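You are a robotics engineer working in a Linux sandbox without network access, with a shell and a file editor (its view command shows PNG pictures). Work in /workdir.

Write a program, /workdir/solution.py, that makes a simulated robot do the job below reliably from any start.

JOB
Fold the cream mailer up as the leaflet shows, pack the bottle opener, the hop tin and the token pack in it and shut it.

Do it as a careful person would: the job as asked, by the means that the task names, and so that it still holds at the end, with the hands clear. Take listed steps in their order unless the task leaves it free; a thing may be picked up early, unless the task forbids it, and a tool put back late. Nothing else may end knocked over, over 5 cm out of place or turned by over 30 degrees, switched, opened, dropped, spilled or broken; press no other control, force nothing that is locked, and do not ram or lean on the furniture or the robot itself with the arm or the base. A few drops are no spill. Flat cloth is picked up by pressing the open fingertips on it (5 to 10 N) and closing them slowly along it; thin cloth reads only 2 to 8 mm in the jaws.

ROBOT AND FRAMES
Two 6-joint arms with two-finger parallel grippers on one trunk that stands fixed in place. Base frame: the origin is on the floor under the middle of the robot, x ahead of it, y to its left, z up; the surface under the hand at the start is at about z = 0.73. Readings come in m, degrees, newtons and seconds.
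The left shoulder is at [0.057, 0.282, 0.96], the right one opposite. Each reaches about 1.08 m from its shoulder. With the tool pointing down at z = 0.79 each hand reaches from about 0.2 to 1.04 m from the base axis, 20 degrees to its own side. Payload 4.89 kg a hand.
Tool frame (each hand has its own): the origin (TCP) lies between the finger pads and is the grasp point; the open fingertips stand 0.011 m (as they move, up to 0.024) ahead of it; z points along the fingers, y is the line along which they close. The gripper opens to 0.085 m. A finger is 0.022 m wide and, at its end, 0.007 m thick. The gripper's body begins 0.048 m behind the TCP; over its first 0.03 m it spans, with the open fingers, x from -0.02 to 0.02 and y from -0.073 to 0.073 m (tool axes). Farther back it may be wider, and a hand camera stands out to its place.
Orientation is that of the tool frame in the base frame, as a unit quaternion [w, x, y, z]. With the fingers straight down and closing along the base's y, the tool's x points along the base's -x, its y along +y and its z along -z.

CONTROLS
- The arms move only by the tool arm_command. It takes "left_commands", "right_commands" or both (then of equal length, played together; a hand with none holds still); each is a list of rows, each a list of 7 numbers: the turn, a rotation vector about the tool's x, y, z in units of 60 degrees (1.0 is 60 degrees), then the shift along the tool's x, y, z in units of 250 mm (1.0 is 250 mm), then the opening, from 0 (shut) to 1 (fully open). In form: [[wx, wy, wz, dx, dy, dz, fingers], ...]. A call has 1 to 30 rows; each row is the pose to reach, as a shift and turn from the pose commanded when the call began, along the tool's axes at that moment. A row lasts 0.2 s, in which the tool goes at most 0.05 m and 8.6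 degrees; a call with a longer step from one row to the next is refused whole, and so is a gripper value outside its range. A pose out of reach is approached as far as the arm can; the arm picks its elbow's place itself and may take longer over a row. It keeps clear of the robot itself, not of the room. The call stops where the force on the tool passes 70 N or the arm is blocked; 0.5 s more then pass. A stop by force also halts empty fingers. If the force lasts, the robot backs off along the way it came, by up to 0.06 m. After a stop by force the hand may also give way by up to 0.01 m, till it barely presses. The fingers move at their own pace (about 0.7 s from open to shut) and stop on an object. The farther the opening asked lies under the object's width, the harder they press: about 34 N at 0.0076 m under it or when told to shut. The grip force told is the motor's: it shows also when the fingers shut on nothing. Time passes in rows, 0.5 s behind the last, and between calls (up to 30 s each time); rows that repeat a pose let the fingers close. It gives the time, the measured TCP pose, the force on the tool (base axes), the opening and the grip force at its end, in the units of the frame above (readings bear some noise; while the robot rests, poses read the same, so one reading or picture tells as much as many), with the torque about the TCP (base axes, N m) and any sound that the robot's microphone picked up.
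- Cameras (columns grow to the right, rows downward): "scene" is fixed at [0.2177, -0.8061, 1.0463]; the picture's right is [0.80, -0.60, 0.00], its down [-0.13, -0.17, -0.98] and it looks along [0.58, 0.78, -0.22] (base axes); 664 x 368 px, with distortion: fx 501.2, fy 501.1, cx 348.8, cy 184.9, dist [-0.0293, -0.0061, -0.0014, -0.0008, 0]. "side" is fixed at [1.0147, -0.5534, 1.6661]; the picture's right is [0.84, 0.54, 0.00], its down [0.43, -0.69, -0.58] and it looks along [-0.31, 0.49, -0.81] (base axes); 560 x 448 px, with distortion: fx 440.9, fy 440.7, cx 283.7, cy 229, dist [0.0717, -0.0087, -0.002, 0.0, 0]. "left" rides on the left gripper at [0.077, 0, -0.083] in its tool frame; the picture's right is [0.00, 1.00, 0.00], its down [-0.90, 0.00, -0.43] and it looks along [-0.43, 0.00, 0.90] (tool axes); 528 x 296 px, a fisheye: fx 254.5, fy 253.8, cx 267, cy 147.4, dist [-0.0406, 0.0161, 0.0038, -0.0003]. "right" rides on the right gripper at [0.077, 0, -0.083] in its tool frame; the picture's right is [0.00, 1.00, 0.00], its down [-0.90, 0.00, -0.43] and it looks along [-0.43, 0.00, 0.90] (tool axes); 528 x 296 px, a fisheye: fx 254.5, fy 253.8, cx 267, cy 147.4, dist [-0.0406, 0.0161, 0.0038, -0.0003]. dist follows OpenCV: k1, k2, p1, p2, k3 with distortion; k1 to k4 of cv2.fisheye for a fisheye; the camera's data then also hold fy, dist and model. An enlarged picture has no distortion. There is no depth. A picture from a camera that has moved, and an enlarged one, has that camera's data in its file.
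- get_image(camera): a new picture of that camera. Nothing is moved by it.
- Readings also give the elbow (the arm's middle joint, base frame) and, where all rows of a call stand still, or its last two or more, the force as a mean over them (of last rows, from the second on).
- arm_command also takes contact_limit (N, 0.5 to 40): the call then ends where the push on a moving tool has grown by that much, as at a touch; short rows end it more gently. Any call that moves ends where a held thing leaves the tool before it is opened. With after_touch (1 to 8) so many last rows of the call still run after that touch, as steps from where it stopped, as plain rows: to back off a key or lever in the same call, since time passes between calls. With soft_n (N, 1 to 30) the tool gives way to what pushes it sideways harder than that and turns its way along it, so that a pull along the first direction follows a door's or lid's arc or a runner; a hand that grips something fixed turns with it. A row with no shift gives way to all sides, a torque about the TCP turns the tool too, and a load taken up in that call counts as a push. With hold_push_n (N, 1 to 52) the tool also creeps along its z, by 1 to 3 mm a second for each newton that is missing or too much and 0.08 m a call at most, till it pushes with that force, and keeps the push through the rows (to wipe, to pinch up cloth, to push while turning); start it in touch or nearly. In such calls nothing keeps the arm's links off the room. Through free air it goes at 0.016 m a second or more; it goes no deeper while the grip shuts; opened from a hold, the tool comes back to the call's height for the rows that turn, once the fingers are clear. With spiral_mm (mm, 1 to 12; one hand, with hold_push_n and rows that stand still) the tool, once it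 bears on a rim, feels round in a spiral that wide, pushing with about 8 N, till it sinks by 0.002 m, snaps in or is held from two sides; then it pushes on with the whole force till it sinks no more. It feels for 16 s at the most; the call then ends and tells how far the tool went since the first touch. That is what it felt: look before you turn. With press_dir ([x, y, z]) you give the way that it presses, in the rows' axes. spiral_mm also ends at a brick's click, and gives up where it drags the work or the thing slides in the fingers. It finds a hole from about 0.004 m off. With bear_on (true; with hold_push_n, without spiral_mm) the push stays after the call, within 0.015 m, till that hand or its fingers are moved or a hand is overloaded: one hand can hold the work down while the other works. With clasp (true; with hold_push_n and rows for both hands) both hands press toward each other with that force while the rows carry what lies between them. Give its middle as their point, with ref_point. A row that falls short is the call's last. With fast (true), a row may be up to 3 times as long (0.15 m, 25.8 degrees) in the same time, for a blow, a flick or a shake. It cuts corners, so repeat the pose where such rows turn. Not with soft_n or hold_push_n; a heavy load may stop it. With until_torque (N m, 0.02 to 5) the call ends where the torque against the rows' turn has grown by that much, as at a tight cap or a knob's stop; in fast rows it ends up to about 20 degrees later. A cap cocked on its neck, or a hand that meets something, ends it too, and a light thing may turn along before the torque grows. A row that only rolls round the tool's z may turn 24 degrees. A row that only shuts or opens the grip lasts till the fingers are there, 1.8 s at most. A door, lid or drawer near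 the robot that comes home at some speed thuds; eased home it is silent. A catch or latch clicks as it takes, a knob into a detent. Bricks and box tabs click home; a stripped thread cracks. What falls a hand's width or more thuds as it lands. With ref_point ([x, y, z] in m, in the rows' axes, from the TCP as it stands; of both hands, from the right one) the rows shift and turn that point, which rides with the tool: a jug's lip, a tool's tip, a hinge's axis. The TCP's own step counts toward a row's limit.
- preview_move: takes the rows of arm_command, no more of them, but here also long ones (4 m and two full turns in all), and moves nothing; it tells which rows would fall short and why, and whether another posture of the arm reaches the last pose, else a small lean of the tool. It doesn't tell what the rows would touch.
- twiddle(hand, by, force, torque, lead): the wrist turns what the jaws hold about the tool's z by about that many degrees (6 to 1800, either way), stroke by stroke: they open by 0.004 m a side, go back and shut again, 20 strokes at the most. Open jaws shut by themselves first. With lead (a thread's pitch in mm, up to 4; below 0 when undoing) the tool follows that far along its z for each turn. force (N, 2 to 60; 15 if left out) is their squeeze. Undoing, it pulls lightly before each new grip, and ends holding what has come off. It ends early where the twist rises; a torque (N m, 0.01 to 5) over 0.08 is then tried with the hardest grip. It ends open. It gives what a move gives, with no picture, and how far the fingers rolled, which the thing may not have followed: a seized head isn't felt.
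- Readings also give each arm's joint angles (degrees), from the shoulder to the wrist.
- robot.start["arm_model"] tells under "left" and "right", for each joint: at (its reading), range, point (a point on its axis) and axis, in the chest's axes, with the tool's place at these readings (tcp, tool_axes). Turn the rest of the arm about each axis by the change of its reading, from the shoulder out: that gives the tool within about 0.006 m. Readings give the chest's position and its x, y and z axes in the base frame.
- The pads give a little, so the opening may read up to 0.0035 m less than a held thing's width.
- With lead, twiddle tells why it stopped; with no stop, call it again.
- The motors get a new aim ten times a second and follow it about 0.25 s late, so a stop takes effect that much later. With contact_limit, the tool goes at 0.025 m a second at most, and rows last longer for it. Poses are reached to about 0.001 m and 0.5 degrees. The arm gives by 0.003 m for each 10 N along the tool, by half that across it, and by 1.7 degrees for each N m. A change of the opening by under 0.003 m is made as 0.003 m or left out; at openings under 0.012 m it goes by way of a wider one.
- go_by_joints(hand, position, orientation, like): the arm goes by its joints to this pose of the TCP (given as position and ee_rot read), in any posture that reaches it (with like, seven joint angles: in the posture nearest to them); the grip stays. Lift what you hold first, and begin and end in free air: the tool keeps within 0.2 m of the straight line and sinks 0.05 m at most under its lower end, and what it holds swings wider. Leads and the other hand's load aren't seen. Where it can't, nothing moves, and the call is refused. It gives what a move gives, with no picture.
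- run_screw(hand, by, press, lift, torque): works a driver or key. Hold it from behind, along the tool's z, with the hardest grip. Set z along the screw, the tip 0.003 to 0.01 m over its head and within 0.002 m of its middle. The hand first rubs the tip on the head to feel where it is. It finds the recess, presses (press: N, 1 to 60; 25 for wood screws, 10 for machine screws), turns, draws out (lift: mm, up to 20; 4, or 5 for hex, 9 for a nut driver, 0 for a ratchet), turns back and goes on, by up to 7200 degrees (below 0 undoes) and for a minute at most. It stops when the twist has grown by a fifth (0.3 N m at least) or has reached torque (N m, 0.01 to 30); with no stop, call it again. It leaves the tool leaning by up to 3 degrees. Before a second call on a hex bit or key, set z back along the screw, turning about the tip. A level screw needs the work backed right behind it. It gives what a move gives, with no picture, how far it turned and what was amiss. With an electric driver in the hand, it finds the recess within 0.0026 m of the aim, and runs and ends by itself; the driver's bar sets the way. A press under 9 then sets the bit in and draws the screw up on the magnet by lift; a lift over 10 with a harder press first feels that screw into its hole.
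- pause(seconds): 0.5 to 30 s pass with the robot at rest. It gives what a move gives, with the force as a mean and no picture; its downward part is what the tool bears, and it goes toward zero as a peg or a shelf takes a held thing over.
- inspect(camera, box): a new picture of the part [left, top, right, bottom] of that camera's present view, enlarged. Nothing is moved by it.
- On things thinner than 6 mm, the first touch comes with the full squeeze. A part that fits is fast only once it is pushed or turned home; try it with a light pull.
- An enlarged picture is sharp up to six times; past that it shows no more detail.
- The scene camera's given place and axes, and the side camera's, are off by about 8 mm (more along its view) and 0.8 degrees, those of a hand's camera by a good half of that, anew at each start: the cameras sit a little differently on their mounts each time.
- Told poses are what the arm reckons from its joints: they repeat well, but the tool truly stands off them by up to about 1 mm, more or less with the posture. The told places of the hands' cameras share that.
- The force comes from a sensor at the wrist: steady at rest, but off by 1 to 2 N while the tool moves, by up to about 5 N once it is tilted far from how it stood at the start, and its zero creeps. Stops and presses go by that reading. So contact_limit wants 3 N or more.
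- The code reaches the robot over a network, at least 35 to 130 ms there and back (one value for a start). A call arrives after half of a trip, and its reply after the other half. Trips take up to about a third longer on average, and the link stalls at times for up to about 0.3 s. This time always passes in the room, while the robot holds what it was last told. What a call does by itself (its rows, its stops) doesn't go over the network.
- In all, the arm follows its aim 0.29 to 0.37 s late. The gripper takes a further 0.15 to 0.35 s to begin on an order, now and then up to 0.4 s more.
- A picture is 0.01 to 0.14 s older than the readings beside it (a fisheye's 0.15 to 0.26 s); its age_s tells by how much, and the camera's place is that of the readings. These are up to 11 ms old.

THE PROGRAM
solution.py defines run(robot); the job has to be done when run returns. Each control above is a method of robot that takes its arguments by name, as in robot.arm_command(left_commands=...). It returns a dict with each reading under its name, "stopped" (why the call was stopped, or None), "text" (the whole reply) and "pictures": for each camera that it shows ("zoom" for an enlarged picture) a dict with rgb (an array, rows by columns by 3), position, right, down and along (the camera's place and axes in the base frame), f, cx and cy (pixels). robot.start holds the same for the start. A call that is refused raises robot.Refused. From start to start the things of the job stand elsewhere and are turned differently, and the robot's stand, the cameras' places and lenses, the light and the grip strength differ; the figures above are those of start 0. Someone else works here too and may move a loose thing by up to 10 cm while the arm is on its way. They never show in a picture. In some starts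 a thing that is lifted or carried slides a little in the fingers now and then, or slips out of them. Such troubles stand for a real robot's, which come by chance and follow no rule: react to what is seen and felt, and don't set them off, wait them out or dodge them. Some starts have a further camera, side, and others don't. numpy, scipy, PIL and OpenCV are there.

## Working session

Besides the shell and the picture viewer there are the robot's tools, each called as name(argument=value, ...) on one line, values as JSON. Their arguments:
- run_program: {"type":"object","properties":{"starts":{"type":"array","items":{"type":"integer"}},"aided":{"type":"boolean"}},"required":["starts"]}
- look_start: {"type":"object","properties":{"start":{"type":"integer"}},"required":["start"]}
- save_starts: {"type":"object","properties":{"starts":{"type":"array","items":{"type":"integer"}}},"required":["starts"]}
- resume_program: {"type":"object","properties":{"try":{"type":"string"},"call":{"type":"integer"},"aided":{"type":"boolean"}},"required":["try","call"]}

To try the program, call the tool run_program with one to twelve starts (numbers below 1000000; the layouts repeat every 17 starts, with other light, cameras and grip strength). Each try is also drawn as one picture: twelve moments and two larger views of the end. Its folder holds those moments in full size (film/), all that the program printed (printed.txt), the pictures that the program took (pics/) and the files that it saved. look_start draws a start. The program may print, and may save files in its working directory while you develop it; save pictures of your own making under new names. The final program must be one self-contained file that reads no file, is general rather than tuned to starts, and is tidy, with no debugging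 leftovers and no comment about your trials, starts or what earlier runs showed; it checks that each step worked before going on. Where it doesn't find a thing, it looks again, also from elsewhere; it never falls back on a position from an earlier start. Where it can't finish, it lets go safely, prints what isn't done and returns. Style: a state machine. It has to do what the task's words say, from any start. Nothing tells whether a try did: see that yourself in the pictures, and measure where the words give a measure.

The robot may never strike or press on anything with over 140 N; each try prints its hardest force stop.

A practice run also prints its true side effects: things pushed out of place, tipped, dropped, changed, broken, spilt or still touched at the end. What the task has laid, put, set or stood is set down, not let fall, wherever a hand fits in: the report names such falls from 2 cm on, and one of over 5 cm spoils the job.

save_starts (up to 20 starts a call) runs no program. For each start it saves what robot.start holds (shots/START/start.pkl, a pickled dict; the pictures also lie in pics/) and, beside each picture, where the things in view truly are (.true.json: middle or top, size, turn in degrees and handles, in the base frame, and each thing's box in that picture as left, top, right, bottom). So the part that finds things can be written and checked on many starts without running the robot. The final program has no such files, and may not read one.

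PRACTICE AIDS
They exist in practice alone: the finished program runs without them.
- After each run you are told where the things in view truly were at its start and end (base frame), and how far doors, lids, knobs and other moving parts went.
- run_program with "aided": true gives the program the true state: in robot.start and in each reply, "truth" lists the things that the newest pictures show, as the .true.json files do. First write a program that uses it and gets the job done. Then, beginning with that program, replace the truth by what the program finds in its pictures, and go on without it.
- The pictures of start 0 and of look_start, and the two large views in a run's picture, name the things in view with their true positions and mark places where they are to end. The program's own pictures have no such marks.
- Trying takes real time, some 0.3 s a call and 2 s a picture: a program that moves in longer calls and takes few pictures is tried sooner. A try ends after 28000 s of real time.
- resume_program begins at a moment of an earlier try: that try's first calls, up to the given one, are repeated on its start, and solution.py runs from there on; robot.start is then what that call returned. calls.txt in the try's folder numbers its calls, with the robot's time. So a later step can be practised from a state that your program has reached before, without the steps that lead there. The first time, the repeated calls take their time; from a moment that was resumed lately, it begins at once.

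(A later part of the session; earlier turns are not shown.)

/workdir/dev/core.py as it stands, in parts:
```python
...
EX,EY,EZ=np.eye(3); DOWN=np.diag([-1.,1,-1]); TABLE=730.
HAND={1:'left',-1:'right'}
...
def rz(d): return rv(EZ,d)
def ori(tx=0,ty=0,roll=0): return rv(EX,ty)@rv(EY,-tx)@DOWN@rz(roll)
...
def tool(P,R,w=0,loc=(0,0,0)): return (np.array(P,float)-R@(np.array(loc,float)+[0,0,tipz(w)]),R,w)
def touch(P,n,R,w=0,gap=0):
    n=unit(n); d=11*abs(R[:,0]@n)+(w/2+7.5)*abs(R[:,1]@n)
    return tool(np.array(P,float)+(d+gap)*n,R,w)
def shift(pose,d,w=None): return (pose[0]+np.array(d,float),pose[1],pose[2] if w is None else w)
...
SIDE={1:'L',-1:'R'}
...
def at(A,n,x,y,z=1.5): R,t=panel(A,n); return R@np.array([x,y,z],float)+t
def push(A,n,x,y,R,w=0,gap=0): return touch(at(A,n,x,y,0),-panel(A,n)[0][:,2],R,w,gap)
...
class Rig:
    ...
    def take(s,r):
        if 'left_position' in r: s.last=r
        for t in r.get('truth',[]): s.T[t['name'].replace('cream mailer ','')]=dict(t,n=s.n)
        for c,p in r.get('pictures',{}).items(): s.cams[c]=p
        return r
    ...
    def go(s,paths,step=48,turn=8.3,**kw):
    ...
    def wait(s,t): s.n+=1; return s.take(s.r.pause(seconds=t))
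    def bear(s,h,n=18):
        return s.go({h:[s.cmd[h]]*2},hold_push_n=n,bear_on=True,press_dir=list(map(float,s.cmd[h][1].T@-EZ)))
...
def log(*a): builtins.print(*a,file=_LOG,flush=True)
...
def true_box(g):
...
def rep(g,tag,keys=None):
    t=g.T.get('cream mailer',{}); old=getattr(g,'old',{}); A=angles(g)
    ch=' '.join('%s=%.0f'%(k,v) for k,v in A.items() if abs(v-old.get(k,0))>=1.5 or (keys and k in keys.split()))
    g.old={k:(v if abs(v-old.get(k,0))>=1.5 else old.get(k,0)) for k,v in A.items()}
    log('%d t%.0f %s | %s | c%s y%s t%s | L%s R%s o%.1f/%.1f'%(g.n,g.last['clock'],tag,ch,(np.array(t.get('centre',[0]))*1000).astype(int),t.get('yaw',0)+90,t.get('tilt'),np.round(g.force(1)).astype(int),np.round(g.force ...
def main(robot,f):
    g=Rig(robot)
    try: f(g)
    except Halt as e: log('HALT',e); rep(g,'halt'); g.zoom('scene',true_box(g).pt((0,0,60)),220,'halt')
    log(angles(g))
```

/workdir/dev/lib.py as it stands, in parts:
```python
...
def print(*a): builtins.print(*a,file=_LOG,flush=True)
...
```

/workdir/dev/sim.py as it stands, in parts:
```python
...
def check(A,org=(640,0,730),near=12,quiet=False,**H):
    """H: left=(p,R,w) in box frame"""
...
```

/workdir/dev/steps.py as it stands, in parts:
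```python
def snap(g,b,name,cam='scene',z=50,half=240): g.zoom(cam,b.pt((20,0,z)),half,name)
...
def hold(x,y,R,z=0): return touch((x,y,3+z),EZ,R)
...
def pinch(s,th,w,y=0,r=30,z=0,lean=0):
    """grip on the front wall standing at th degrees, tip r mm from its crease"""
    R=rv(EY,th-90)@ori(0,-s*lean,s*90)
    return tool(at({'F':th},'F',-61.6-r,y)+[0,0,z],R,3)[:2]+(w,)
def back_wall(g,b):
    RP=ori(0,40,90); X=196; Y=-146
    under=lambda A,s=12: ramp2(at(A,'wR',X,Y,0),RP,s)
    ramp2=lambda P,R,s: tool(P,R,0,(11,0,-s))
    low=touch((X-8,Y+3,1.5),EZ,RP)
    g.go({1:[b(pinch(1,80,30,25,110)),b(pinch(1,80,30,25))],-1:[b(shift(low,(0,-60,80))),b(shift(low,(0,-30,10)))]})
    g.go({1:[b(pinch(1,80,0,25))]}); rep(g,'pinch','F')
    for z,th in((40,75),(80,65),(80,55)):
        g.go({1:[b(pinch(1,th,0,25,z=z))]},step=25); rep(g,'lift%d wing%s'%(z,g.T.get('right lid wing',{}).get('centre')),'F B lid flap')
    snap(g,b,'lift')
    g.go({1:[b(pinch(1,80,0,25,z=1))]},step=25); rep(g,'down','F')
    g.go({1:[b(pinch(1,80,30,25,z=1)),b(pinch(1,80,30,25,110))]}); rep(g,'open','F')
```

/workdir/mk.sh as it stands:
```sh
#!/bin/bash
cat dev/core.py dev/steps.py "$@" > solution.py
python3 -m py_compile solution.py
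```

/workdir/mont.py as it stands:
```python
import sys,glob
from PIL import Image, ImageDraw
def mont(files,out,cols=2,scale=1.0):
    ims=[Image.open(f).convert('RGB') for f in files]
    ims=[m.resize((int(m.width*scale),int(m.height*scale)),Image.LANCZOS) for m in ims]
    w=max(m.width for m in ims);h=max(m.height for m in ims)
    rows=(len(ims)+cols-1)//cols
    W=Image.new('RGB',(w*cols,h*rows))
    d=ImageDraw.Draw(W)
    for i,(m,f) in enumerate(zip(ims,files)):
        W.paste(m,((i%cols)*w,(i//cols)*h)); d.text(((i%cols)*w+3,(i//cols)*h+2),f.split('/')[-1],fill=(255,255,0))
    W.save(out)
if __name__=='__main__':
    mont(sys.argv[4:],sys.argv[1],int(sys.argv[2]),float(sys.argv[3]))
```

```bash
cd /workdir && cat >> dev/sim.py <<'EOF'
_c={}; exec(open('/workdir/dev/core.py').read()+open('/workdir/dev/steps.py').read(),_c)
globals().update({k:v for k,v in _c.items() if k not in('draw','check','frames','ik','fk','unit','rv','rz','J','T','_c','__builtins__')})
EOF
python3 - <<'EOF'
import re
s=open('/workdir/dev/steps.py').read()
i=s.index('def back_wall')
s=s[:i]+'''def crease_front(g,b):
    g.go({1:[b(pinch(1,72,30,25,z=70)),b(pinch(1,72,30,25))]})
    g.go({1:[b(pinch(1,72,0,25))]}); rep(g,'pinch','F')
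    g.go({1:[b(pinch(1,t,0,25,z=1)) for t in range(76,133,8)]}); rep(g,'over','F')
    g.wait(12); rep(g,'dwell','F')
def back_wall(g,b):
    RP=ori(0,58,90); X=196
    under=lambda th,s=14: tool(at({'B':th},'wR',X,-146,0),RP,0,(11,-7.5,-s))
    low=touch((X-8,-143,2),EZ,RP)
    g.go({1:[b(pinch(1,t,0,25,z=1)) for t in range(124,70,-8)]+[b(pinch(1,68,0,25,z=95))],-1:[b(shift(low,(0,-60,120)))]*7+[b(shift(low,(0,-30,0)))]}); rep(g,'lifted')
    g.go({-1:[b(low)]},step=15); rep(g,'under')
    g.go({1:[b(pinch(1,78,0,25,z=1))],-1:[b(under(12))]},step=25); rep(g,'down','F B')
    RH=ori(5,-28)
    g.go({1:[b(pinch(1,78,30,25,z=1))]})
    g.go({1:[b(pinch(1,78,30,25,z=60)),b(hold(5,0,RH,75)),b(hold(5,0,RH,3))]}); rep(g,'open','F B')
    g.bear(1,20); rep(g,'hold','B')
    g.go({-1:[b(under(t)) for t in range(20,91,10)]}); rep(g,'B90','B lid wR'); snap(g,b,'b90',z=100)
    g.go({-1:[b(under(t)) for t in range(80,39,-10)]}); rep(g,'rel','B')
    RH=ori(0,-30); H=lambda z: hold(-15,165,RH,z)
    g.go({1:[b(hold(5,0,ori(5,-28),20)),b(H(20)),b(H(3))]}); g.bear(1,22); rep(g,'hold2')
    P=lambda th,y: push({'B':th},'lid',170,y,ori(-8,58,90))
    g.go({-1:[b(under(t)) for t in range(50,101,10)]+[b(P(110,-120)),b(P(118,-40)),b(P(126,-10)),b(P(134,-10)),b(P(140,-10))]}); rep(g,'B140','B lid')
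    g.wait(12); rep(g,'dwell','B lid eBL eBR'); snap(g,b,'b140',z=100)
    g.go({-1:[b(P(126,-10)),b(P(115,-80)),b(P(105,-130))]+[b(under(t)) for t in(95,85,75)]+[b(shift(under(75),(0,-60,30)))]}); rep(g,'rel','B lid')
    g.go({1:[b(H(100))]}); rep(g,'free')
def ear_path(s,f,top=150):
    """s side, f -1 front / +1 back"""
    wall='B' if f>0 else 'F'; n='e'+wall+SIDE[s]; R=ori(-10*f,-50*s)
    P=lambda th,gap=0: push({wall:82,n:th},n,f*95,s*140,R,gap=gap)
    return n,P
def ears(g,b,s):
    RH=ori(0,28*s); H=lambda z: hold(0,-10*s,RH,z)
    n,P=ear_path(s,-1)
    g.go({-s:[b(H(100)),b(H(3))],s:[b(shift(P(0,12),(0,50*s,70))),b(P(0,12))]}); g.bear(-s,18); rep(g,'hold')
    for f in(-1,1):
        n,P=ear_path(s,f)
        if f>0: g.go({s:[b(shift(P(0,12),(0,45*s,0))),b(P(0,12))]})
        g.go({s:[b(P(t)) for t in(0,20,40,60,80,100,120)]}); rep(g,n+' 120',n+' F B')
        g.go({s:[b(P(t)) for t in(135,150,150)]}); rep(g,n+' 150',n+' F B')
        g.wait(3); rep(g,'dwell',n)
        g.go({s:[b(P(t)) for t in(130,110,90,70)]+[b(shift(P(70),(0,45*s,0)))]}); rep(g,'rel',n+' F B')
    g.go({-s:[b(H(100))],s:[b(shift(P(70),(-30,70*s,70)))]})
'''
open('/workdir/dev/steps.py','w').write(s)
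EOF
cat > t.py <<'EOF'
exec(open('dev/sim.py').read())
org=(600,0,730)
RP=ori(0,58,90); X=196
under=lambda th,s=14: tool(at({'B':th},'wR',X,-146,0),RP,0,(11,-7.5,-s))
for th in(12,50,90):
    print('B',th); check(dict(F=80,B=th-3,lid=5),org,left=hold(5,0,ori(5,-28)),right=under(th))
P=lambda th,y: push({'B':th},'lid',170,y,ori(-8,58,90))
for th,y in((110,-120),(118,-40),(140,-10)):
    print('B2',th); check(dict(F=80,B=th-3,lid=6),org,left=hold(-15,165,ori(0,-30)),right=P(th,y))
for f in(-1,1):
  n,P=ear_path(1,f)
  for th in(0,40,80,120,150):
    print(n,th); check({'F':82,'B':82,'eFL':80,n:th},org,right=hold(0,-10,ori(0,28)),left=P(th))
EOF
python3 t.py | grep -v HH.[0-9][0-9][0-9]
```

```text
B 12
  l q[ 17  41 107 162  65  21] low pad 3 arm 147 | pad/base 0.0, fol/base 5.5
  r q[ -6  58  78 127  33  79] low pad 2 arm 80 | pad/wR -0.2, fol/wR 0.5
B 50
  l q[ 17  41 107 162  65  21] low pad 3 arm 147 | pad/base 0.0, fol/base 5.5
  r q[ -6  47  88 125  33  78] low pad 77 arm 155 | pad/wR -0.3, fol/wR -0.9
B 90
  l q[ 17  41 107 162  65  21] low pad 3 arm 147 | pad/base 0.0, fol/base 5.5, cam/lid 11.3
  r q[ -7  35 104 128  33  76] low pad 110 arm 175 | pad/wR -1.5, fol/wR -0.7
B2 110
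  l q[ -1  34 118 151  60  -1] low pad 3 arm 144 | pad/oL 2.6, pad/tL -0.0, pad/iL 1.7, fol/oL 10.4, fol/tL 6.5, fol/iL 5.0
  r q[ -5  36 102 116  35  68] low pad 97 arm 175 | pad/wR -1.2, fol/wR -1.4
B2 118
  l q[ -1  34 118 151  60  -1] low pad 3 arm 144 | pad/oL 2.6, pad/tL -0.0, pad/iL 1.7, fol/oL 10.4, fol/tL 6.5, fol/iL 5.0, drv/wL 9.8
  r q[  2  38 103 130  32  82] low pad 93 arm 170 | pad/lid -1.1, fol/lid -1.2, cpl/wR -1.5
B2 140
  l q[ -1  34 118 151  60  -1] low pad 3 arm 144 | pad/oL 2.6, pad/tL -0.0, pad/iL 1.7, fol/oL 10.4, fol/tL 6.5, fol/iL 5.0
  r q[  5  39 108 141  32  87] low pad 71 arm 149 | pad/lid -0.9, fol/lid 2.0, cpl/wR 11.3
eFL 0
  r q[ 15  41 105 154  63  17] low pad 3 arm 147 | pad/base 0.0, fol/base 5.4
  l q[ -8  35 137 178  40   0] low pad 26 arm 122 | pad/eFL 0.0, fol/eFL 2.1
eFL 40
  r q[ 15  41 105 154  63  17] low pad 3 arm 147 | pad/base 0.0, fol/base 5.4
  l q[ -7  36 132 175  40   1] low pad 30 arm 126 | pad/eFL 0.0, fol/eFL 3.6
eFL 80
  r q[ 15  41 105 154  63  17] low pad 3 arm 147 | pad/base 0.0, fol/base 5.4
  l q[ -3  38 127 177  40   7] low pad 33 arm 129 | pad/eFL 0.0, fol/eFL 3.3
eFL 120
  r q[ 15  41 105 154  63  17] low pad 3 arm 147 | pad/base 0.0, fol/base 5.4
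  l q[ -1  39 126 180  41  11] low pad 33 arm 130 | pad/eFL 0.0, fol/eFL 4.0
  HH 93 (pad-fol) AA 277 AG 188
eFL 150
  r q[ 15  41 105 154  63  17] low pad 3 arm 147 | pad/base 0.0, fol/base 5.4
  l q[  2  40 126 183  42  14] low pad 32 arm 129 | pad/eFL 0.0, spr/F 7.3, fol/eFL 3.3
  HH 77 (pad-cpl) AA 260 AG 172
eBL 0
  r q[ 15  41 105 154  63  17] low pad 3 arm 147 | pad/base 0.0, fol/base 5.4
  l q[ -5  45  93 118  42 -18] low pad 26 arm 122 | pad/eBL 0.0, fol/eBL 2.1
eBL 40
  r q[ 15  41 105 154  63  17] low pad 3 arm 147 | pad/base 0.0, fol/base 5.4
  l q[ -5  42  99 121  42 -19] low pad 30 arm 126 | pad/eBL 0.0, fol/eBL 3.6
eBL 80
  r q[ 15  41 105 154  63  17] low pad 3 arm 147 | pad/base 0.0, fol/base 5.4
  l q[ -3  41 102 125  42 -15] low pad 33 arm 129 | pad/eBL 0.0, fol/eBL 3.3
eBL 120
  r q[ 15  41 105 154  63  17] low pad 3 arm 147 | pad/base 0.0, fol/base 5.4
  l q[  0  41 102 128  41 -12] low pad 33 arm 130 | pad/eBL 0.0, fol/eBL 4.0, body/wL 3.9
  HH 93 (pad-fol) AA 277 AG 188
eBL 150
  r q[ 15  41 105 154  63  17] low pad 3 arm 147 | pad/base 0.0, fol/base 5.4
  l q[  1  43 100 129  41 -10] low pad 32 arm 129 | pad/eBL 0.0, spr/B 7.3, spr/lid 8.4, fol/eBL 3.3, body/wL -1.4
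  HH 77 (pad-cpl) AA 260 AG 172
```

```bash
cd /workdir && python3 - <<'EOF'
s=open('/workdir/dev/steps.py').read()
s=s.replace("P=lambda th,y: push({'B':th},'lid',170,y,ori(-8,58,90))","P=lambda th,y: push({'B':th},'lid',170,y,rz(25)@RP)")
s=s.replace("n='e'+wall+SIDE[s]; R=ori(-10*f,-50*s)","n='e'+wall+SIDE[s]")
s=s.replace("f*95,s*140,R,gap=gap)","f*95,s*140,ori(f*(th/8-10),-50*s),gap=gap)")
open('/workdir/dev/steps.py','w').write(s)
EOF
sed -i "s/ori(-8,58,90)/rz(25)@RP/" t.py; python3 t.py | grep -v HH.[0-9][0-9][0-9] | grep -A2 -E "B2|eBL 1"
cat > dev/e14.py <<'EOF'
def job(g):
    b=true_box(g); log(b)
    crease_front(g,b); back_wall(g,b); b=true_box(g); log(b)
    ears(g,b,1); snap(g,b,'ears','side'); log(true_box(g))
def run(robot): main(robot,job)
EOF
./mk.sh dev/e14.py
```

```text
B2 110
  l q[ -1  34 118 151  60  -1] low pad 3 arm 144 | pad/oL 2.6, pad/tL -0.0, pad/iL 1.7, fol/oL 10.4, fol/tL 6.5, fol/iL 5.0
  r q[-3 41 88 92 42 45] low pad 97 arm 175 | pad/wR -1.3, fol/wR -0.8
B2 118
  l q[ -1  34 118 151  60  -1] low pad 3 arm 144 | pad/oL 2.6, pad/tL -0.0, pad/iL 1.7, fol/oL 10.4, fol/tL 6.5, fol/iL 5.0, drv/wL 9.8
  r q[  4  41  89 101  38  54] low pad 92 arm 170 | pad/lid -1.2, fol/lid 0.2, drv/wR 5.6
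B2 140
  l q[ -1  34 118 151  60  -1] low pad 3 arm 144 | pad/oL 2.6, pad/tL -0.0, pad/iL 1.7, fol/oL 10.4, fol/tL 6.5, fol/iL 5.0
  r q[  7  41  95 110  36  58] low pad 71 arm 148 | pad/lid -1.0, fol/lid 2.8
--
eBL 120
  r q[ 15  41 105 154  63  17] low pad 3 arm 147 | pad/base 0.0, fol/base 5.4
  l q[  0  41 114 162  40   5] low pad 34 arm 131 | pad/eBL 0.0, fol/eBL 4.8
--
eBL 150
  r q[ 15  41 105 154  63  17] low pad 3 arm 147 | pad/base 0.0, fol/base 5.4
  l q[  2  43 114 172  41  13] low pad 32 arm 129 | pad/eBL 0.0, fol/eBL 5.6, cam/wL 4.6
```

resume_program(try="016_start1", call=13, aided=true)

```text
start 1: the program ran to its end; ended at 119 s after 35 calls; force stops 0; side effects: none; picture: runs/017_start1/film.png
truly, at the start (base frame, m): cream mailer middle [0.666, 0.11, 0.731], turned -88.0 degrees; bottle opener middle [0.716, 0.437, 0.739], turned 91.0 degrees; cream mailer inside top [0.67, 0.11, 0.733], turned -88.0 degrees; hop tin middle [0.805, 0.394, 0.739], turned -58.0 degrees; token pack middle [0.705, -0.196, 0.739], turned -145.0 degrees; cream mailer left inner wall middle [0.66, 0.314, 0.731], turned to 0.0 degrees (shut 90.0, open 0.0); cream mailer left wall top middle [0.661, 0.279, 0.731], turned to 0.0 degrees (shut 90.0, open 0.0); cream mailer right front ear middle [0.578, -0.02, 0.731], turned to -0.0 degrees (shut 90.0, open 0.0); cream mailer left outer wall middle [0.662, 0.245, 0.731], turned to 0.0 degrees (shut 90.0, open 0.0); cream mailer right wall top middle [0.671, -0.06, 0.731], turned to 0.0 degrees (shut 90.0, open 0.0); cream mailer left front ear middle [0.57, 0.234, 0.731], turned to -0.0 degrees (shut 90.0, open 0.0); cream mailer right inner wall middle [0.672, -0.095, 0.731], turned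 to 0.0 degrees (shut 90.0, open 0.0); cream mailer left back ear middle [0.754, 0.24, 0.731], turned to 0.0 degrees (shut 90.0, open 0.0); cream mailer right outer wall middle [0.67, -0.025, 0.731], turned to 0.0 degrees (shut 90.0, open 0.0); cream mailer front wall middle [0.573, 0.107, 0.731], turned to 0.0 degrees (shut 90.0, open 0.0); cream mailer left lid wing middle [0.848, 0.23, 0.731], turned to 0.0 degrees (shut 90.0, open 0.0)
truly, at the end (base frame, m): cream mailer middle [0.591, 0.061, 0.735], turned -90.0 degrees; bottle opener middle [0.716, 0.437, 0.739], turned 91.0 degrees; cream mailer inside top [0.595, 0.061, 0.736], turned -90.0 degrees; hop tin middle [0.805, 0.394, 0.739], turned -58.0 degrees; token pack middle [0.705, -0.196, 0.739], turned -145.0 degrees; cream mailer front wall middle [0.522, 0.062, 0.769], turned to 71.6 degrees (shut 90.0, open 0.0); cream mailer left inner wall middle [0.593, 0.266, 0.735], turned to -0.0 degrees (shut 90.0, open 0.0); cream mailer left wall top middle [0.592, 0.231, 0.735], turned to 0.3 degrees (shut 90.0, open 0.0); cream mailer left front ear middle [0.549, 0.166, 0.775], turned to 81.6 degrees (shut 90.0, open 0.0); cream mailer left outer wall middle [0.592, 0.196, 0.735], turned to 0.0 degrees (shut 90.0, open 0.0); cream mailer right front ear middle [0.521, -0.065, 0.768], turned to 0.1 degrees (shut 90.0, open 0.0); cream mailer back wall middle [0.684, 0.061, 0.732], turned to 3.8 degrees (shut 90.0, open 0.0); cream mailer right outer wall middle [0.59, -0.074, 0.735], turned to 0.1 degrees (shut 90.0, open 0.0); cream mailer left back ear middle [0.684, 0.188, 0.732], turned to 0.3 degrees (shut 90.0, open 0.0); cream mailer right back ear middle [0.682, -0.067, 0.732], turned to 0.1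 degrees (shut 90.0, open 0.0); cream mailer right wall top middle [0.59, -0.108, 0.735], turned to 0.0 degrees (shut 90.0, open 0.0)
truly, parts that move: cream mailer left inner wall turns from 90 (shut) to 0 (open) degrees: 0 at the start, 0 to 0 on the way, -0 at the end; cream mailer left wall top turns from 90 (shut) to 0 (open) degrees: 0 at the start, 0 to 0.6 on the way, 0.3 at the end; cream mailer right front ear turns from 90 (shut) to 0 (open) degrees: -0 at the start, -0 to 0.1 on the way, 0.1 at the end; cream mailer left outer wall turns from 90 (shut) to 0 (open) degrees: 0 at the start, -0.1 to 0.4 on the way, 0 at the end; cream mailer right wall top turns from 90 (shut) to 0 (open) degrees: 0 at the start, 0 to 0.1 on the way, 0 at the end; cream mailer left front ear turns from 90 (shut) to 0 (open) degrees: -0 at the start, -0 to 143.9 on the way, 81.6 at the end; cream mailer right inner wall turns from 90 (shut) to 0 (open) degrees: 0 at the start, 0 to 0 on the way, 0 at the end; cream mailer left back ear turns from 90 (shut) to 0 (open) degrees: 0 at the start, 0 to 0.3 on the way, 0.3 at the end
```

```bash
cd /workdir; cut -c1-250 runs/017*/log.txt; ls runs/017*/
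```

```text
Box(588.7,60.1,-0.3)
2 t35 pinch | F=72 | c[590  60 732] y0.0 t0 | L[-1 -1  1] R[ 0 -1  1] o2.7/0.0
3 t38 over | F=131 | c[589  59 732] y-1.0 t0 | L[1 0 0] R[ 0 -1  1] o2.7/0.0
4 t50 dwell | F=131 | c[589  59 732] y-1.0 t0 | L[2 0 0] R[0 0 0] o2.7/0.0
5 t55 lifted | F=53 | c[588  59 810] y-1.0 t15 | L[-1 -1  0] R[-1  0  1] o2.7/0.0
6 t56 under |  | c[588  60 810] y0.0 t15 | L[-1  0  0] R[-1 -2  0] o2.7/0.0
7 t58 down | F=82 B=1 wR=3 | c[591  59 737] y-1.0 t5 | L[-1  0  1] R[-2 -1  0] o3.2/0.0
9 t63 open | F=77 B=1 | c[590  61 737] y0.0 t5 | L[-1  0  1] R[-2 -1  1] o0.0/0.0
10 t64 hold | B=6 lid=3 wR=8 | c[590  61 731] y0.0 t0 | L[0 0 6] R[-2 -1  0] o0.0/0.0
11 t66 B90 | B=4 lid=3 wR=8 | c[590  61 731] y0.0 t0 | L[-2  1 18] R[-1 -1  0] o0.0/0.0
14 t68 rel | B=4 lid=-1 wR=13 | c[590  61 731] y0.0 t0 | L[-4  1 20] R[-2 -1  1] o0.0/0.0
16 t71 hold2 |  | c[590  61 732] y0.0 t0 | L[-5 -1 19] R[0 0 1] o0.0/0.0
17 t76 B140 | B=4 lid=-1 | c[590  61 732] y0.0 t0 | L[-6 -1 23] R[-2  0  1] o0.0/0.0
18 t88 dwell | B=4 lid=-1 eBL=0 eBR=0 | c[590  61 732] y0.0 t0 | L[-5 -1 23] R[-2  0  1] o0.0/0.0
20 t91 rel | B=4 lid=-1 | c[590  61 732] y0.0 t0 | L[-4  0 22] R[-1  0  1] o0.0/0.0
21 t93 free |  | c[590  61 735] y0.0 t3 | L[-1  0  0] R[-1  0  1] o0.0/0.0
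Box(590.0,61.0,0.0)
23 t97 hold |  | c[590  61 731] y0.0 t0 | L[-2  0  1] R[-6 -2 18] o0.0/0.0
24 t100 eFL 120 | F=79 B=4 eFL=118 | c[591  61 731] y0.0 t0 | L[-1  1  0] R[-5 -2 18] o0.0/0.0
25 t102 eFL 150 | F=73 B=4 eFL=144 | c[591  62 731] y0.0 t0 | L[0 1 0] R[-5 -2 18] o0.0/0.0
26 t105 dwell | eFL=143 | c[591  62 731] y0.0 t0 | L[-1  1  0] R[-4 -2 18] o0.0/0.0
27 t107 rel | F=72 B=4 eFL=82 | c[591  62 731] y0.0 t0 | L[-2  0  1] R[-4 -2 18] o0.0/0.0
29 t111 eBL 120 | F=72 B=4 eBL=0 | c[591  62 731] y0.0 t0 | L[-2  0  0] R[-3 -1 18] o0.0/0.0
30 t112 eBL 150 | F=72 B=4 eBL=0 | c[591  62 731] y0.0 t0 | L[-2  0  0] R[-3 -1 17] o0.0/0.0
31 t116 dwell | eBL=0 | c[591  62 731] y0.0 t0 | L[-2  0  0] R[-3 -1 17] o0.0/0.0
32 t118 rel | F=72 B=4 eBL=0 | c[591  62 731] y0.0 t0 | L[-1  0  0] R[-3 -3 18] o0.0/0.0
Box(591.0,61.0,0.0)
{'F': 71.6, 'B': 3.8, 'lid': -0.6, 'flap': 0.0, 'eFL': 81.6, 'eBL': 0.3, 'oL': 0.0, 'tL': 0.3, 'iL': -0.0, 'wL': -0.0, 'eFR': 0.1, 'eBR': 0.1, 'oR': 0.1, 'tR': 0.0, 'iR': 0.0, 'wR': 13.0}
calls.txt
film
film.png
log.txt
pics
printed.txt
solution.py
z_013_b90.png
z_019_b140.png
z_035_ears.png
```

```bash
cd /workdir && cat >> dev/steps.py <<'EOF'
def pic(g,cam,name):
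    g.n+=1; r=g.take(g.r.get_image(camera=cam)); cv2.imwrite('z_%03d_%s.png'%(g.n,name),r['pictures'][cam]['rgb'][...,::-1])
def side_paths(s):
    k=SIDE[s]; X=-10; R=ori(0,-45*s)
    under=lambda th,up=24: tool(at({'o'+k:th},'i'+k,X,234*s,0),R,0,(0,-14.5*s,-up))
    def roll(phi,lean,w=None):
        A={'o'+k:90,'t'+k:min(90,phi*0.6),'i'+k:phi-min(90,phi*0.6)}; P=at(A,'i'+k,X,213*s,0); Rr=ori(0,-lean*s)
        if w is None: w=(105.5-abs(P[1]))/np.cos(np.radians(lean))
        return tool(P,Rr,w,(0,-s*w/2,0))
    return k,X,R,under,roll
def side_wall(g,b,s,th=90):
    k,X,R,under,roll=side_paths(s); keys='F B o%s t%s i%s eF%s eB%s'%((k,)*5); y=-45*s
    low=touch((X,231*s,2),EZ,R)
    g.go({-s:[b(pinch(-s,76,30,y,z=70)),b(pinch(-s,76,30,y))],s:[b(shift(low,(0,50*s,110))),b(shift(low,(0,25*s,0)))]})
    g.go({-s:[b(pinch(-s,76,0,y))]}); rep(g,'pinch','F')
    g.go({-s:[b(pinch(-s,70,0,y,z=45))]},step=25); rep(g,'lifted')
    g.go({s:[b(low)]},step=15); rep(g,'under')
    g.go({-s:[b(pinch(-s,th,0,y,z=0))],s:[b(under(14))]},step=20); rep(g,'down',keys)
    g.go({s:[b(under(t)) for t in(25,35,45)]}); rep(g,'o45',keys)
    g.go({s:[b(push({'o'+k:t},'i'+k,X,213*s,R)) for t in(55,65,75,85,90)]}); rep(g,'o90',keys); pic(g,HAND[s],'o90')
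    g.go({s:[b(push({'o'+k:90,'t'+k:t},'i'+k,X,213*s,R)) for t in(15,30)]}); rep(g,'phi30',keys)
    g.go({s:[b(roll(30,45,50))]*3}); rep(g,'opened',keys)
    for phi,lean in((60,38),(90,25),(115,12),(135,0),(150,0),(165,0),(180,0)):
        g.go({s:[b(roll(phi,lean))]*2}); rep(g,'phi%d'%phi,keys)
        if phi in(90,135,180): pic(g,HAND[s],'phi%d'%phi)
    p=roll(180,0); g.go({s:[b(shift(p,(0,0,0),0))]}); rep(g,'squeeze',keys)
    g.go({s:[b(shift(p,(0,0,0),30))]}); rep(g,'open',keys)
    g.go({s:[b(shift(p,(0,0,80),30))]}); rep(g,'up',keys); pic(g,HAND[s],'up')
EOF
cat > t.py <<'EOF'
exec(open('dev/sim.py').read())
org=(600,0,730); s=1
k,X,R,under,roll=side_paths(s); H=pinch(-s,90,3,-45)
A0={'F':90,'B':88,'eFL':88,'eFR':85,'eBL':88,'eBR':85}
for th in(14,45):
    print(th); check({**A0,'oL':th},org,left=under(th),right=H)
for phi,lean in((60,38),(90,25),(115,12),(135,0),(180,0)):
    print(phi,roll(phi,lean)[2]); t=min(90,phi*.6); check({**A0,'oL':90,'tL':t,'iL':phi-t},org,near=6,left=roll(phi,lean),right=H)
EOF
python3 t.py | grep -v HH.[0-9][0-9][0-9]
cat > dev/e15.py <<'EOF'
def job(g):
    pic(g,'side','s'); b=true_box(g); log(b)
    side_wall(g,b,1,76)
def run(robot): main(robot,job)
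EOF
./mk.sh dev/e15.py; tail -4 runs/017_start1/calls.txt
```

```text
14
  l q[-14  37 119 142  47 -19] low pad -1 arm 109 | pad/iL 5.5, fol/iL -0.5
  r q[ 25  33 105 138  90 -65] low pad 31 arm 175 | pad/F -0.0, fol/F 3.9
45
  l q[-10  29 119 138  46 -14] low pad 60 arm 170 | pad/iL 7.0, fol/iL -0.0
  r q[ 25  33 105 138  90 -65] low pad 31 arm 175 | pad/F -0.0, fol/F 3.9
60 50.854038638460544
  l q[  4  30 114 148  52   5] low pad 55 arm 175 | pad/eFL 4.3, pad/oL 0.9, pad/tL 4.3, pad/iL 0.0
  r q[ 25  33 105 138  90 -65] low pad 31 arm 175 | pad/F -0.0, fol/F 3.9
  HH 65 (cpl-cam) AA 180 AG 107
90 52.611505653166034
  l q[ 10  31 111 146  65  11] low pad 45 arm 175 | pad/eFL 2.3, pad/eBL 5.7, pad/oL 1.0, pad/iL 0.2
  r q[ 25  33 105 138  90 -65] low pad 31 arm 175 | pad/F -0.0, fol/F 3.9
  HH 48 (cpl-cam) AA 138 AG 88
115 46.4619881758196
  l q[ 15  32 106 141  78  16] low pad 40 arm 175 | pad/eFL 1.8, pad/eBL 5.4, pad/oL 0.6, pad/iL -0.2
  r q[ 25  33 105 138  90 -65] low pad 31 arm 175 | pad/F -0.0, fol/F 3.9
  HH 36 (cpl-cam) AA 98 AG 81
135 38.318559613110864
  l q[ 20  34 102 136  90  20] low pad 39 arm 175 | pad/eFL 1.9, pad/eBL 5.3, pad/oL 0.6, pad/tL 2.0, pad/iL -0.1, fol/oL 5.3
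  r q[ 25  33 105 138  90 -65] low pad 31 arm 175 | pad/F -0.0, fol/F 3.9
  HH 26 (cpl-cam) AA 61 AG 62
180 10.700000000000017
  l q[ 19  35 103 138  90  19] low pad 25 arm 175 | pad/eFL 2.2, pad/eBL 5.0, pad/oL 1.0, pad/tL 1.8, pad/iL 0.1, fol/oL 4.1, fol/tL 4.4, fol/iL 3.3
  r q[ 25  33 105 138  90 -65] low pad 31 arm 175 | pad/F -0.0, fol/F 3.9
  HH 42 (cpl-cam) AA 74 AG 72
45 117.7 s arm_command
46 119.0 s arm_command
47 119.1 s get_image
48 119.2 s inspect
```

```bash
cd /workdir && sed -i 's/s:\[b(under(14))\]/s:[b(under(17))]/' dev/steps.py && ./mk.sh dev/e15.py
```

```text
(no output)
```

resume_program(try="017_start1", call=46, aided=true)

```text
start 1: the program ran to its end; ended at 144 s after 22 calls; force stops 0; side effects: gift front is still touched; gift left side is still touched; gift left inner is still touched; picture: runs/018_start1/film.png
truly, at the start (base frame, m): cream mailer middle [0.666, 0.11, 0.731], turned -88.0 degrees; bottle opener middle [0.716, 0.437, 0.739], turned 91.0 degrees; cream mailer inside top [0.67, 0.11, 0.733], turned -88.0 degrees; hop tin middle [0.805, 0.394, 0.739], turned -58.0 degrees; token pack middle [0.705, -0.196, 0.739], turned -145.0 degrees; cream mailer left inner wall middle [0.66, 0.314, 0.731], turned to 0.0 degrees (shut 90.0, open 0.0); cream mailer left wall top middle [0.661, 0.279, 0.731], turned to 0.0 degrees (shut 90.0, open 0.0); cream mailer right front ear middle [0.578, -0.02, 0.731], turned to -0.0 degrees (shut 90.0, open 0.0); cream mailer left outer wall middle [0.662, 0.245, 0.731], turned to 0.0 degrees (shut 90.0, open 0.0); cream mailer right wall top middle [0.671, -0.06, 0.731], turned to 0.0 degrees (shut 90.0, open 0.0); cream mailer left front ear middle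 [0.57, 0.234, 0.731], turned to -0.0 degrees (shut 90.0, open 0.0); cream mailer right inner wall middle [0.672, -0.095, 0.731], turned to 0.0 degrees (shut 90.0, open 0.0); cream mailer left back ear middle [0.754, 0.24, 0.731], turned to 0.0 degrees (shut 90.0, open 0.0); cream mailer right outer wall middle [0.67, -0.025, 0.731], turned to 0.0 degrees (shut 90.0, open 0.0); cream mailer front wall middle [0.573, 0.107, 0.731], turned to 0.0 degrees (shut 90.0, open 0.0); cream mailer left lid wing middle [0.848, 0.23, 0.731], turned to 0.0 degrees (shut 90.0, open 0.0)
truly, at the end (base frame, m): cream mailer middle [0.59, 0.061, 0.736], turned -91.0 degrees; bottle opener middle [0.716, 0.437, 0.739], turned 91.0 degrees; cream mailer inside top [0.594, 0.061, 0.738], turned -91.0 degrees; hop tin middle [0.805, 0.394, 0.739], turned -58.0 degrees; token pack middle [0.705, -0.196, 0.739], turned -145.0 degrees; cream mailer left inner wall middle [0.591, 0.141, 0.793], turned to 69.7 degrees (shut 90.0, open 0.0); cream mailer left wall top middle [0.592, 0.173, 0.797], turned to 41.0 degrees (shut 90.0, open 0.0); cream mailer left outer wall middle [0.592, 0.17, 0.763], turned to 83.0 degrees (shut 90.0, open 0.0); cream mailer left front ear middle [0.549, 0.164, 0.768], turned to 87.4 degrees (shut 90.0, open 0.0); cream mailer front wall middle [0.521, 0.064, 0.767], turned to 75.7 degrees (shut 90.0, open 0.0); cream mailer right front ear middle [0.519, -0.064, 0.771], turned to 0.1 degrees (shut 90.0, open 0.0); cream mailer left back ear middle [0.683, 0.187, 0.734], turned to 2.3 degrees (shut 90.0, open 0.0); cream mailer right outer wall middle [0.588, -0.074, 0.743], turned to -0.1 degrees (shut 90.0, open 0.0); cream mailer back wall middle [0.683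, 0.06, 0.738], turned to 4.0 degrees (shut 90.0, open 0.0); cream mailer right wall top middle [0.587, -0.109, 0.744], turned to 0.0 degrees (shut 90.0, open 0.0); cream mailer right inner wall middle [0.587, -0.143, 0.746], turned to 0.0 degrees (shut 90.0, open 0.0)
truly, parts that move: cream mailer left inner wall turns from 90 (shut) to 0 (open) degrees: 0 at the start, 0 to 74.9 on the way, 69.7 at the end; cream mailer left wall top turns from 90 (shut) to 0 (open) degrees: 0 at the start, 0 to 56 on the way, 41 at the end; cream mailer right front ear turns from 90 (shut) to 0 (open) degrees: -0 at the start, -0 to 0.1 on the way, 0.1 at the end; cream mailer left outer wall turns from 90 (shut) to 0 (open) degrees: 0 at the start, -0.1 to 99.4 on the way, 83 at the end; cream mailer right wall top turns from 90 (shut) to 0 (open) degrees: 0 at the start, 0 to 0 on the way, 0 at the end; cream mailer left front ear turns from 90 (shut) to 0 (open) degrees: -0 at the start, -0 to 143.9 on the way, 87.4 at the end; cream mailer right inner wall turns from 90 (shut) to 0 (open) degrees: 0 at the start, 0 to 0 on the way, 0 at the end; cream mailer left back ear turns from 90 (shut) to 0 (open) degrees: 0 at the start, 0 to 2.3 on the way, 2.3 at the end
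```

```bash
cd /workdir; cut -c1-250 runs/018*/log.txt; python3 mont.py m.png 3 1 runs/018*/z_*.png
```

```text
Box(591.0,61.0,0.0)
3 t125 pinch | F=73 B=4 eFL=82 | c[589  61 735] y0.0 t3 | L[-1  0  0] R[ 1 -1  0] o0.0/2.7
4 t126 lifted | F=59 | c[587  62 771] y0.0 t11 | L[-1  0  0] R[ 0 -1 -2] o0.0/2.7
5 t127 under |  | c[587  62 771] y0.0 t11 | L[-1  0  0] R[ 0 -1 -2] o0.0/2.7
6 t128 down | F=72 B=5 eFL=82 eBL=0 oL=10 tL=5 iL=5 | c[588  61 735] y0.0 t4 | L[-1  1 -1] R[ 0 -1  0] o0.0/2.7
7 t130 o45 | F=72 B=5 eFL=82 eBL=0 oL=36 tL=9 iL=8 | c[589  61 735] y0.0 t4 | L[-1  1 -1] R[ 1 -1  0] o0.0/2.7
8 t131 o90 | F=72 B=5 eFL=88 eBL=0 oL=85 tL=6 iL=6 | c[589  62 735] y0.0 t4 | L[-1  1  0] R[ 0 -1  0] o0.0/2.7
10 t133 phi30 | F=72 B=5 eFL=110 eBL=0 oL=96 tL=11 iL=9 | c[589  61 735] y-1.0 t3 | L[-2  2  2] R[ 0 -1 -1] o0.0/3.2
11 t134 opened | F=72 B=4 eFL=116 eBL=0 oL=97 tL=10 iL=8 | c[589  61 735] y-1.0 t4 | L[-1  2  0] R[ 0 -2  0] o50.0/3.2
12 t135 phi60 | F=72 B=4 eFL=126 eBL=0 oL=99 tL=34 iL=13 | c[590  61 735] y0.0 t3 | L[-2  2  3] R[ 2 -1 -1] o50.4/3.2
13 t136 phi90 | F=73 B=4 eFL=128 eBL=0 oL=99 tL=56 iL=22 | c[590  61 735] y-1.0 t3 | L[-4  2  7] R[ 2 -2 -2] o54.5/3.2
15 t138 phi115 | F=72 B=4 eFL=123 eBL=0 oL=99 tL=28 iL=68 | c[591  61 734] y-1.0 t2 | L[-7 -5 25] R[ 3  2 -8] o52.4/3.2
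16 t140 phi135 | F=74 B=4 eFL=104 eBL=2 oL=91 tL=32 iL=73 | c[591  61 736] y-1.0 t2 | L[-1 -2  8] R[ 2  2 -2] o54.0/3.2
18 t141 phi150 | F=75 B=4 eFL=97 eBL=2 oL=88 tL=35 iL=74 | c[590  60 736] y-1.0 t3 | L[0 0 7] R[ 2  1 -2] o51.2/2.7
19 t142 phi165 | F=76 B=4 eFL=88 eBL=2 oL=84 tL=38 iL=75 | c[590  60 736] y-1.0 t3 | L[ 0 -1  6] R[ 2  1 -2] o53.2/2.7
HALT stopped in row 2 (left hand): the held thing left the tool; the commanded pose is now the measured one
20 t144 halt | tL=41 iL=70 | c[590  61 736] y-1.0 t3 | L[ 0 -4  5] R[0 2 0] o52.4/2.7
{'F': 75.7, 'B': 4.0, 'eFL': 87.4, 'eBL': 2.3, 'oL': 83.0, 'tL': 40.9, 'iL': 69.7, 'eFR': 0.1, 'eBR': 0.1, 'oR': -0.1, 'tR': 0.0, 'iR': 0.0}
```

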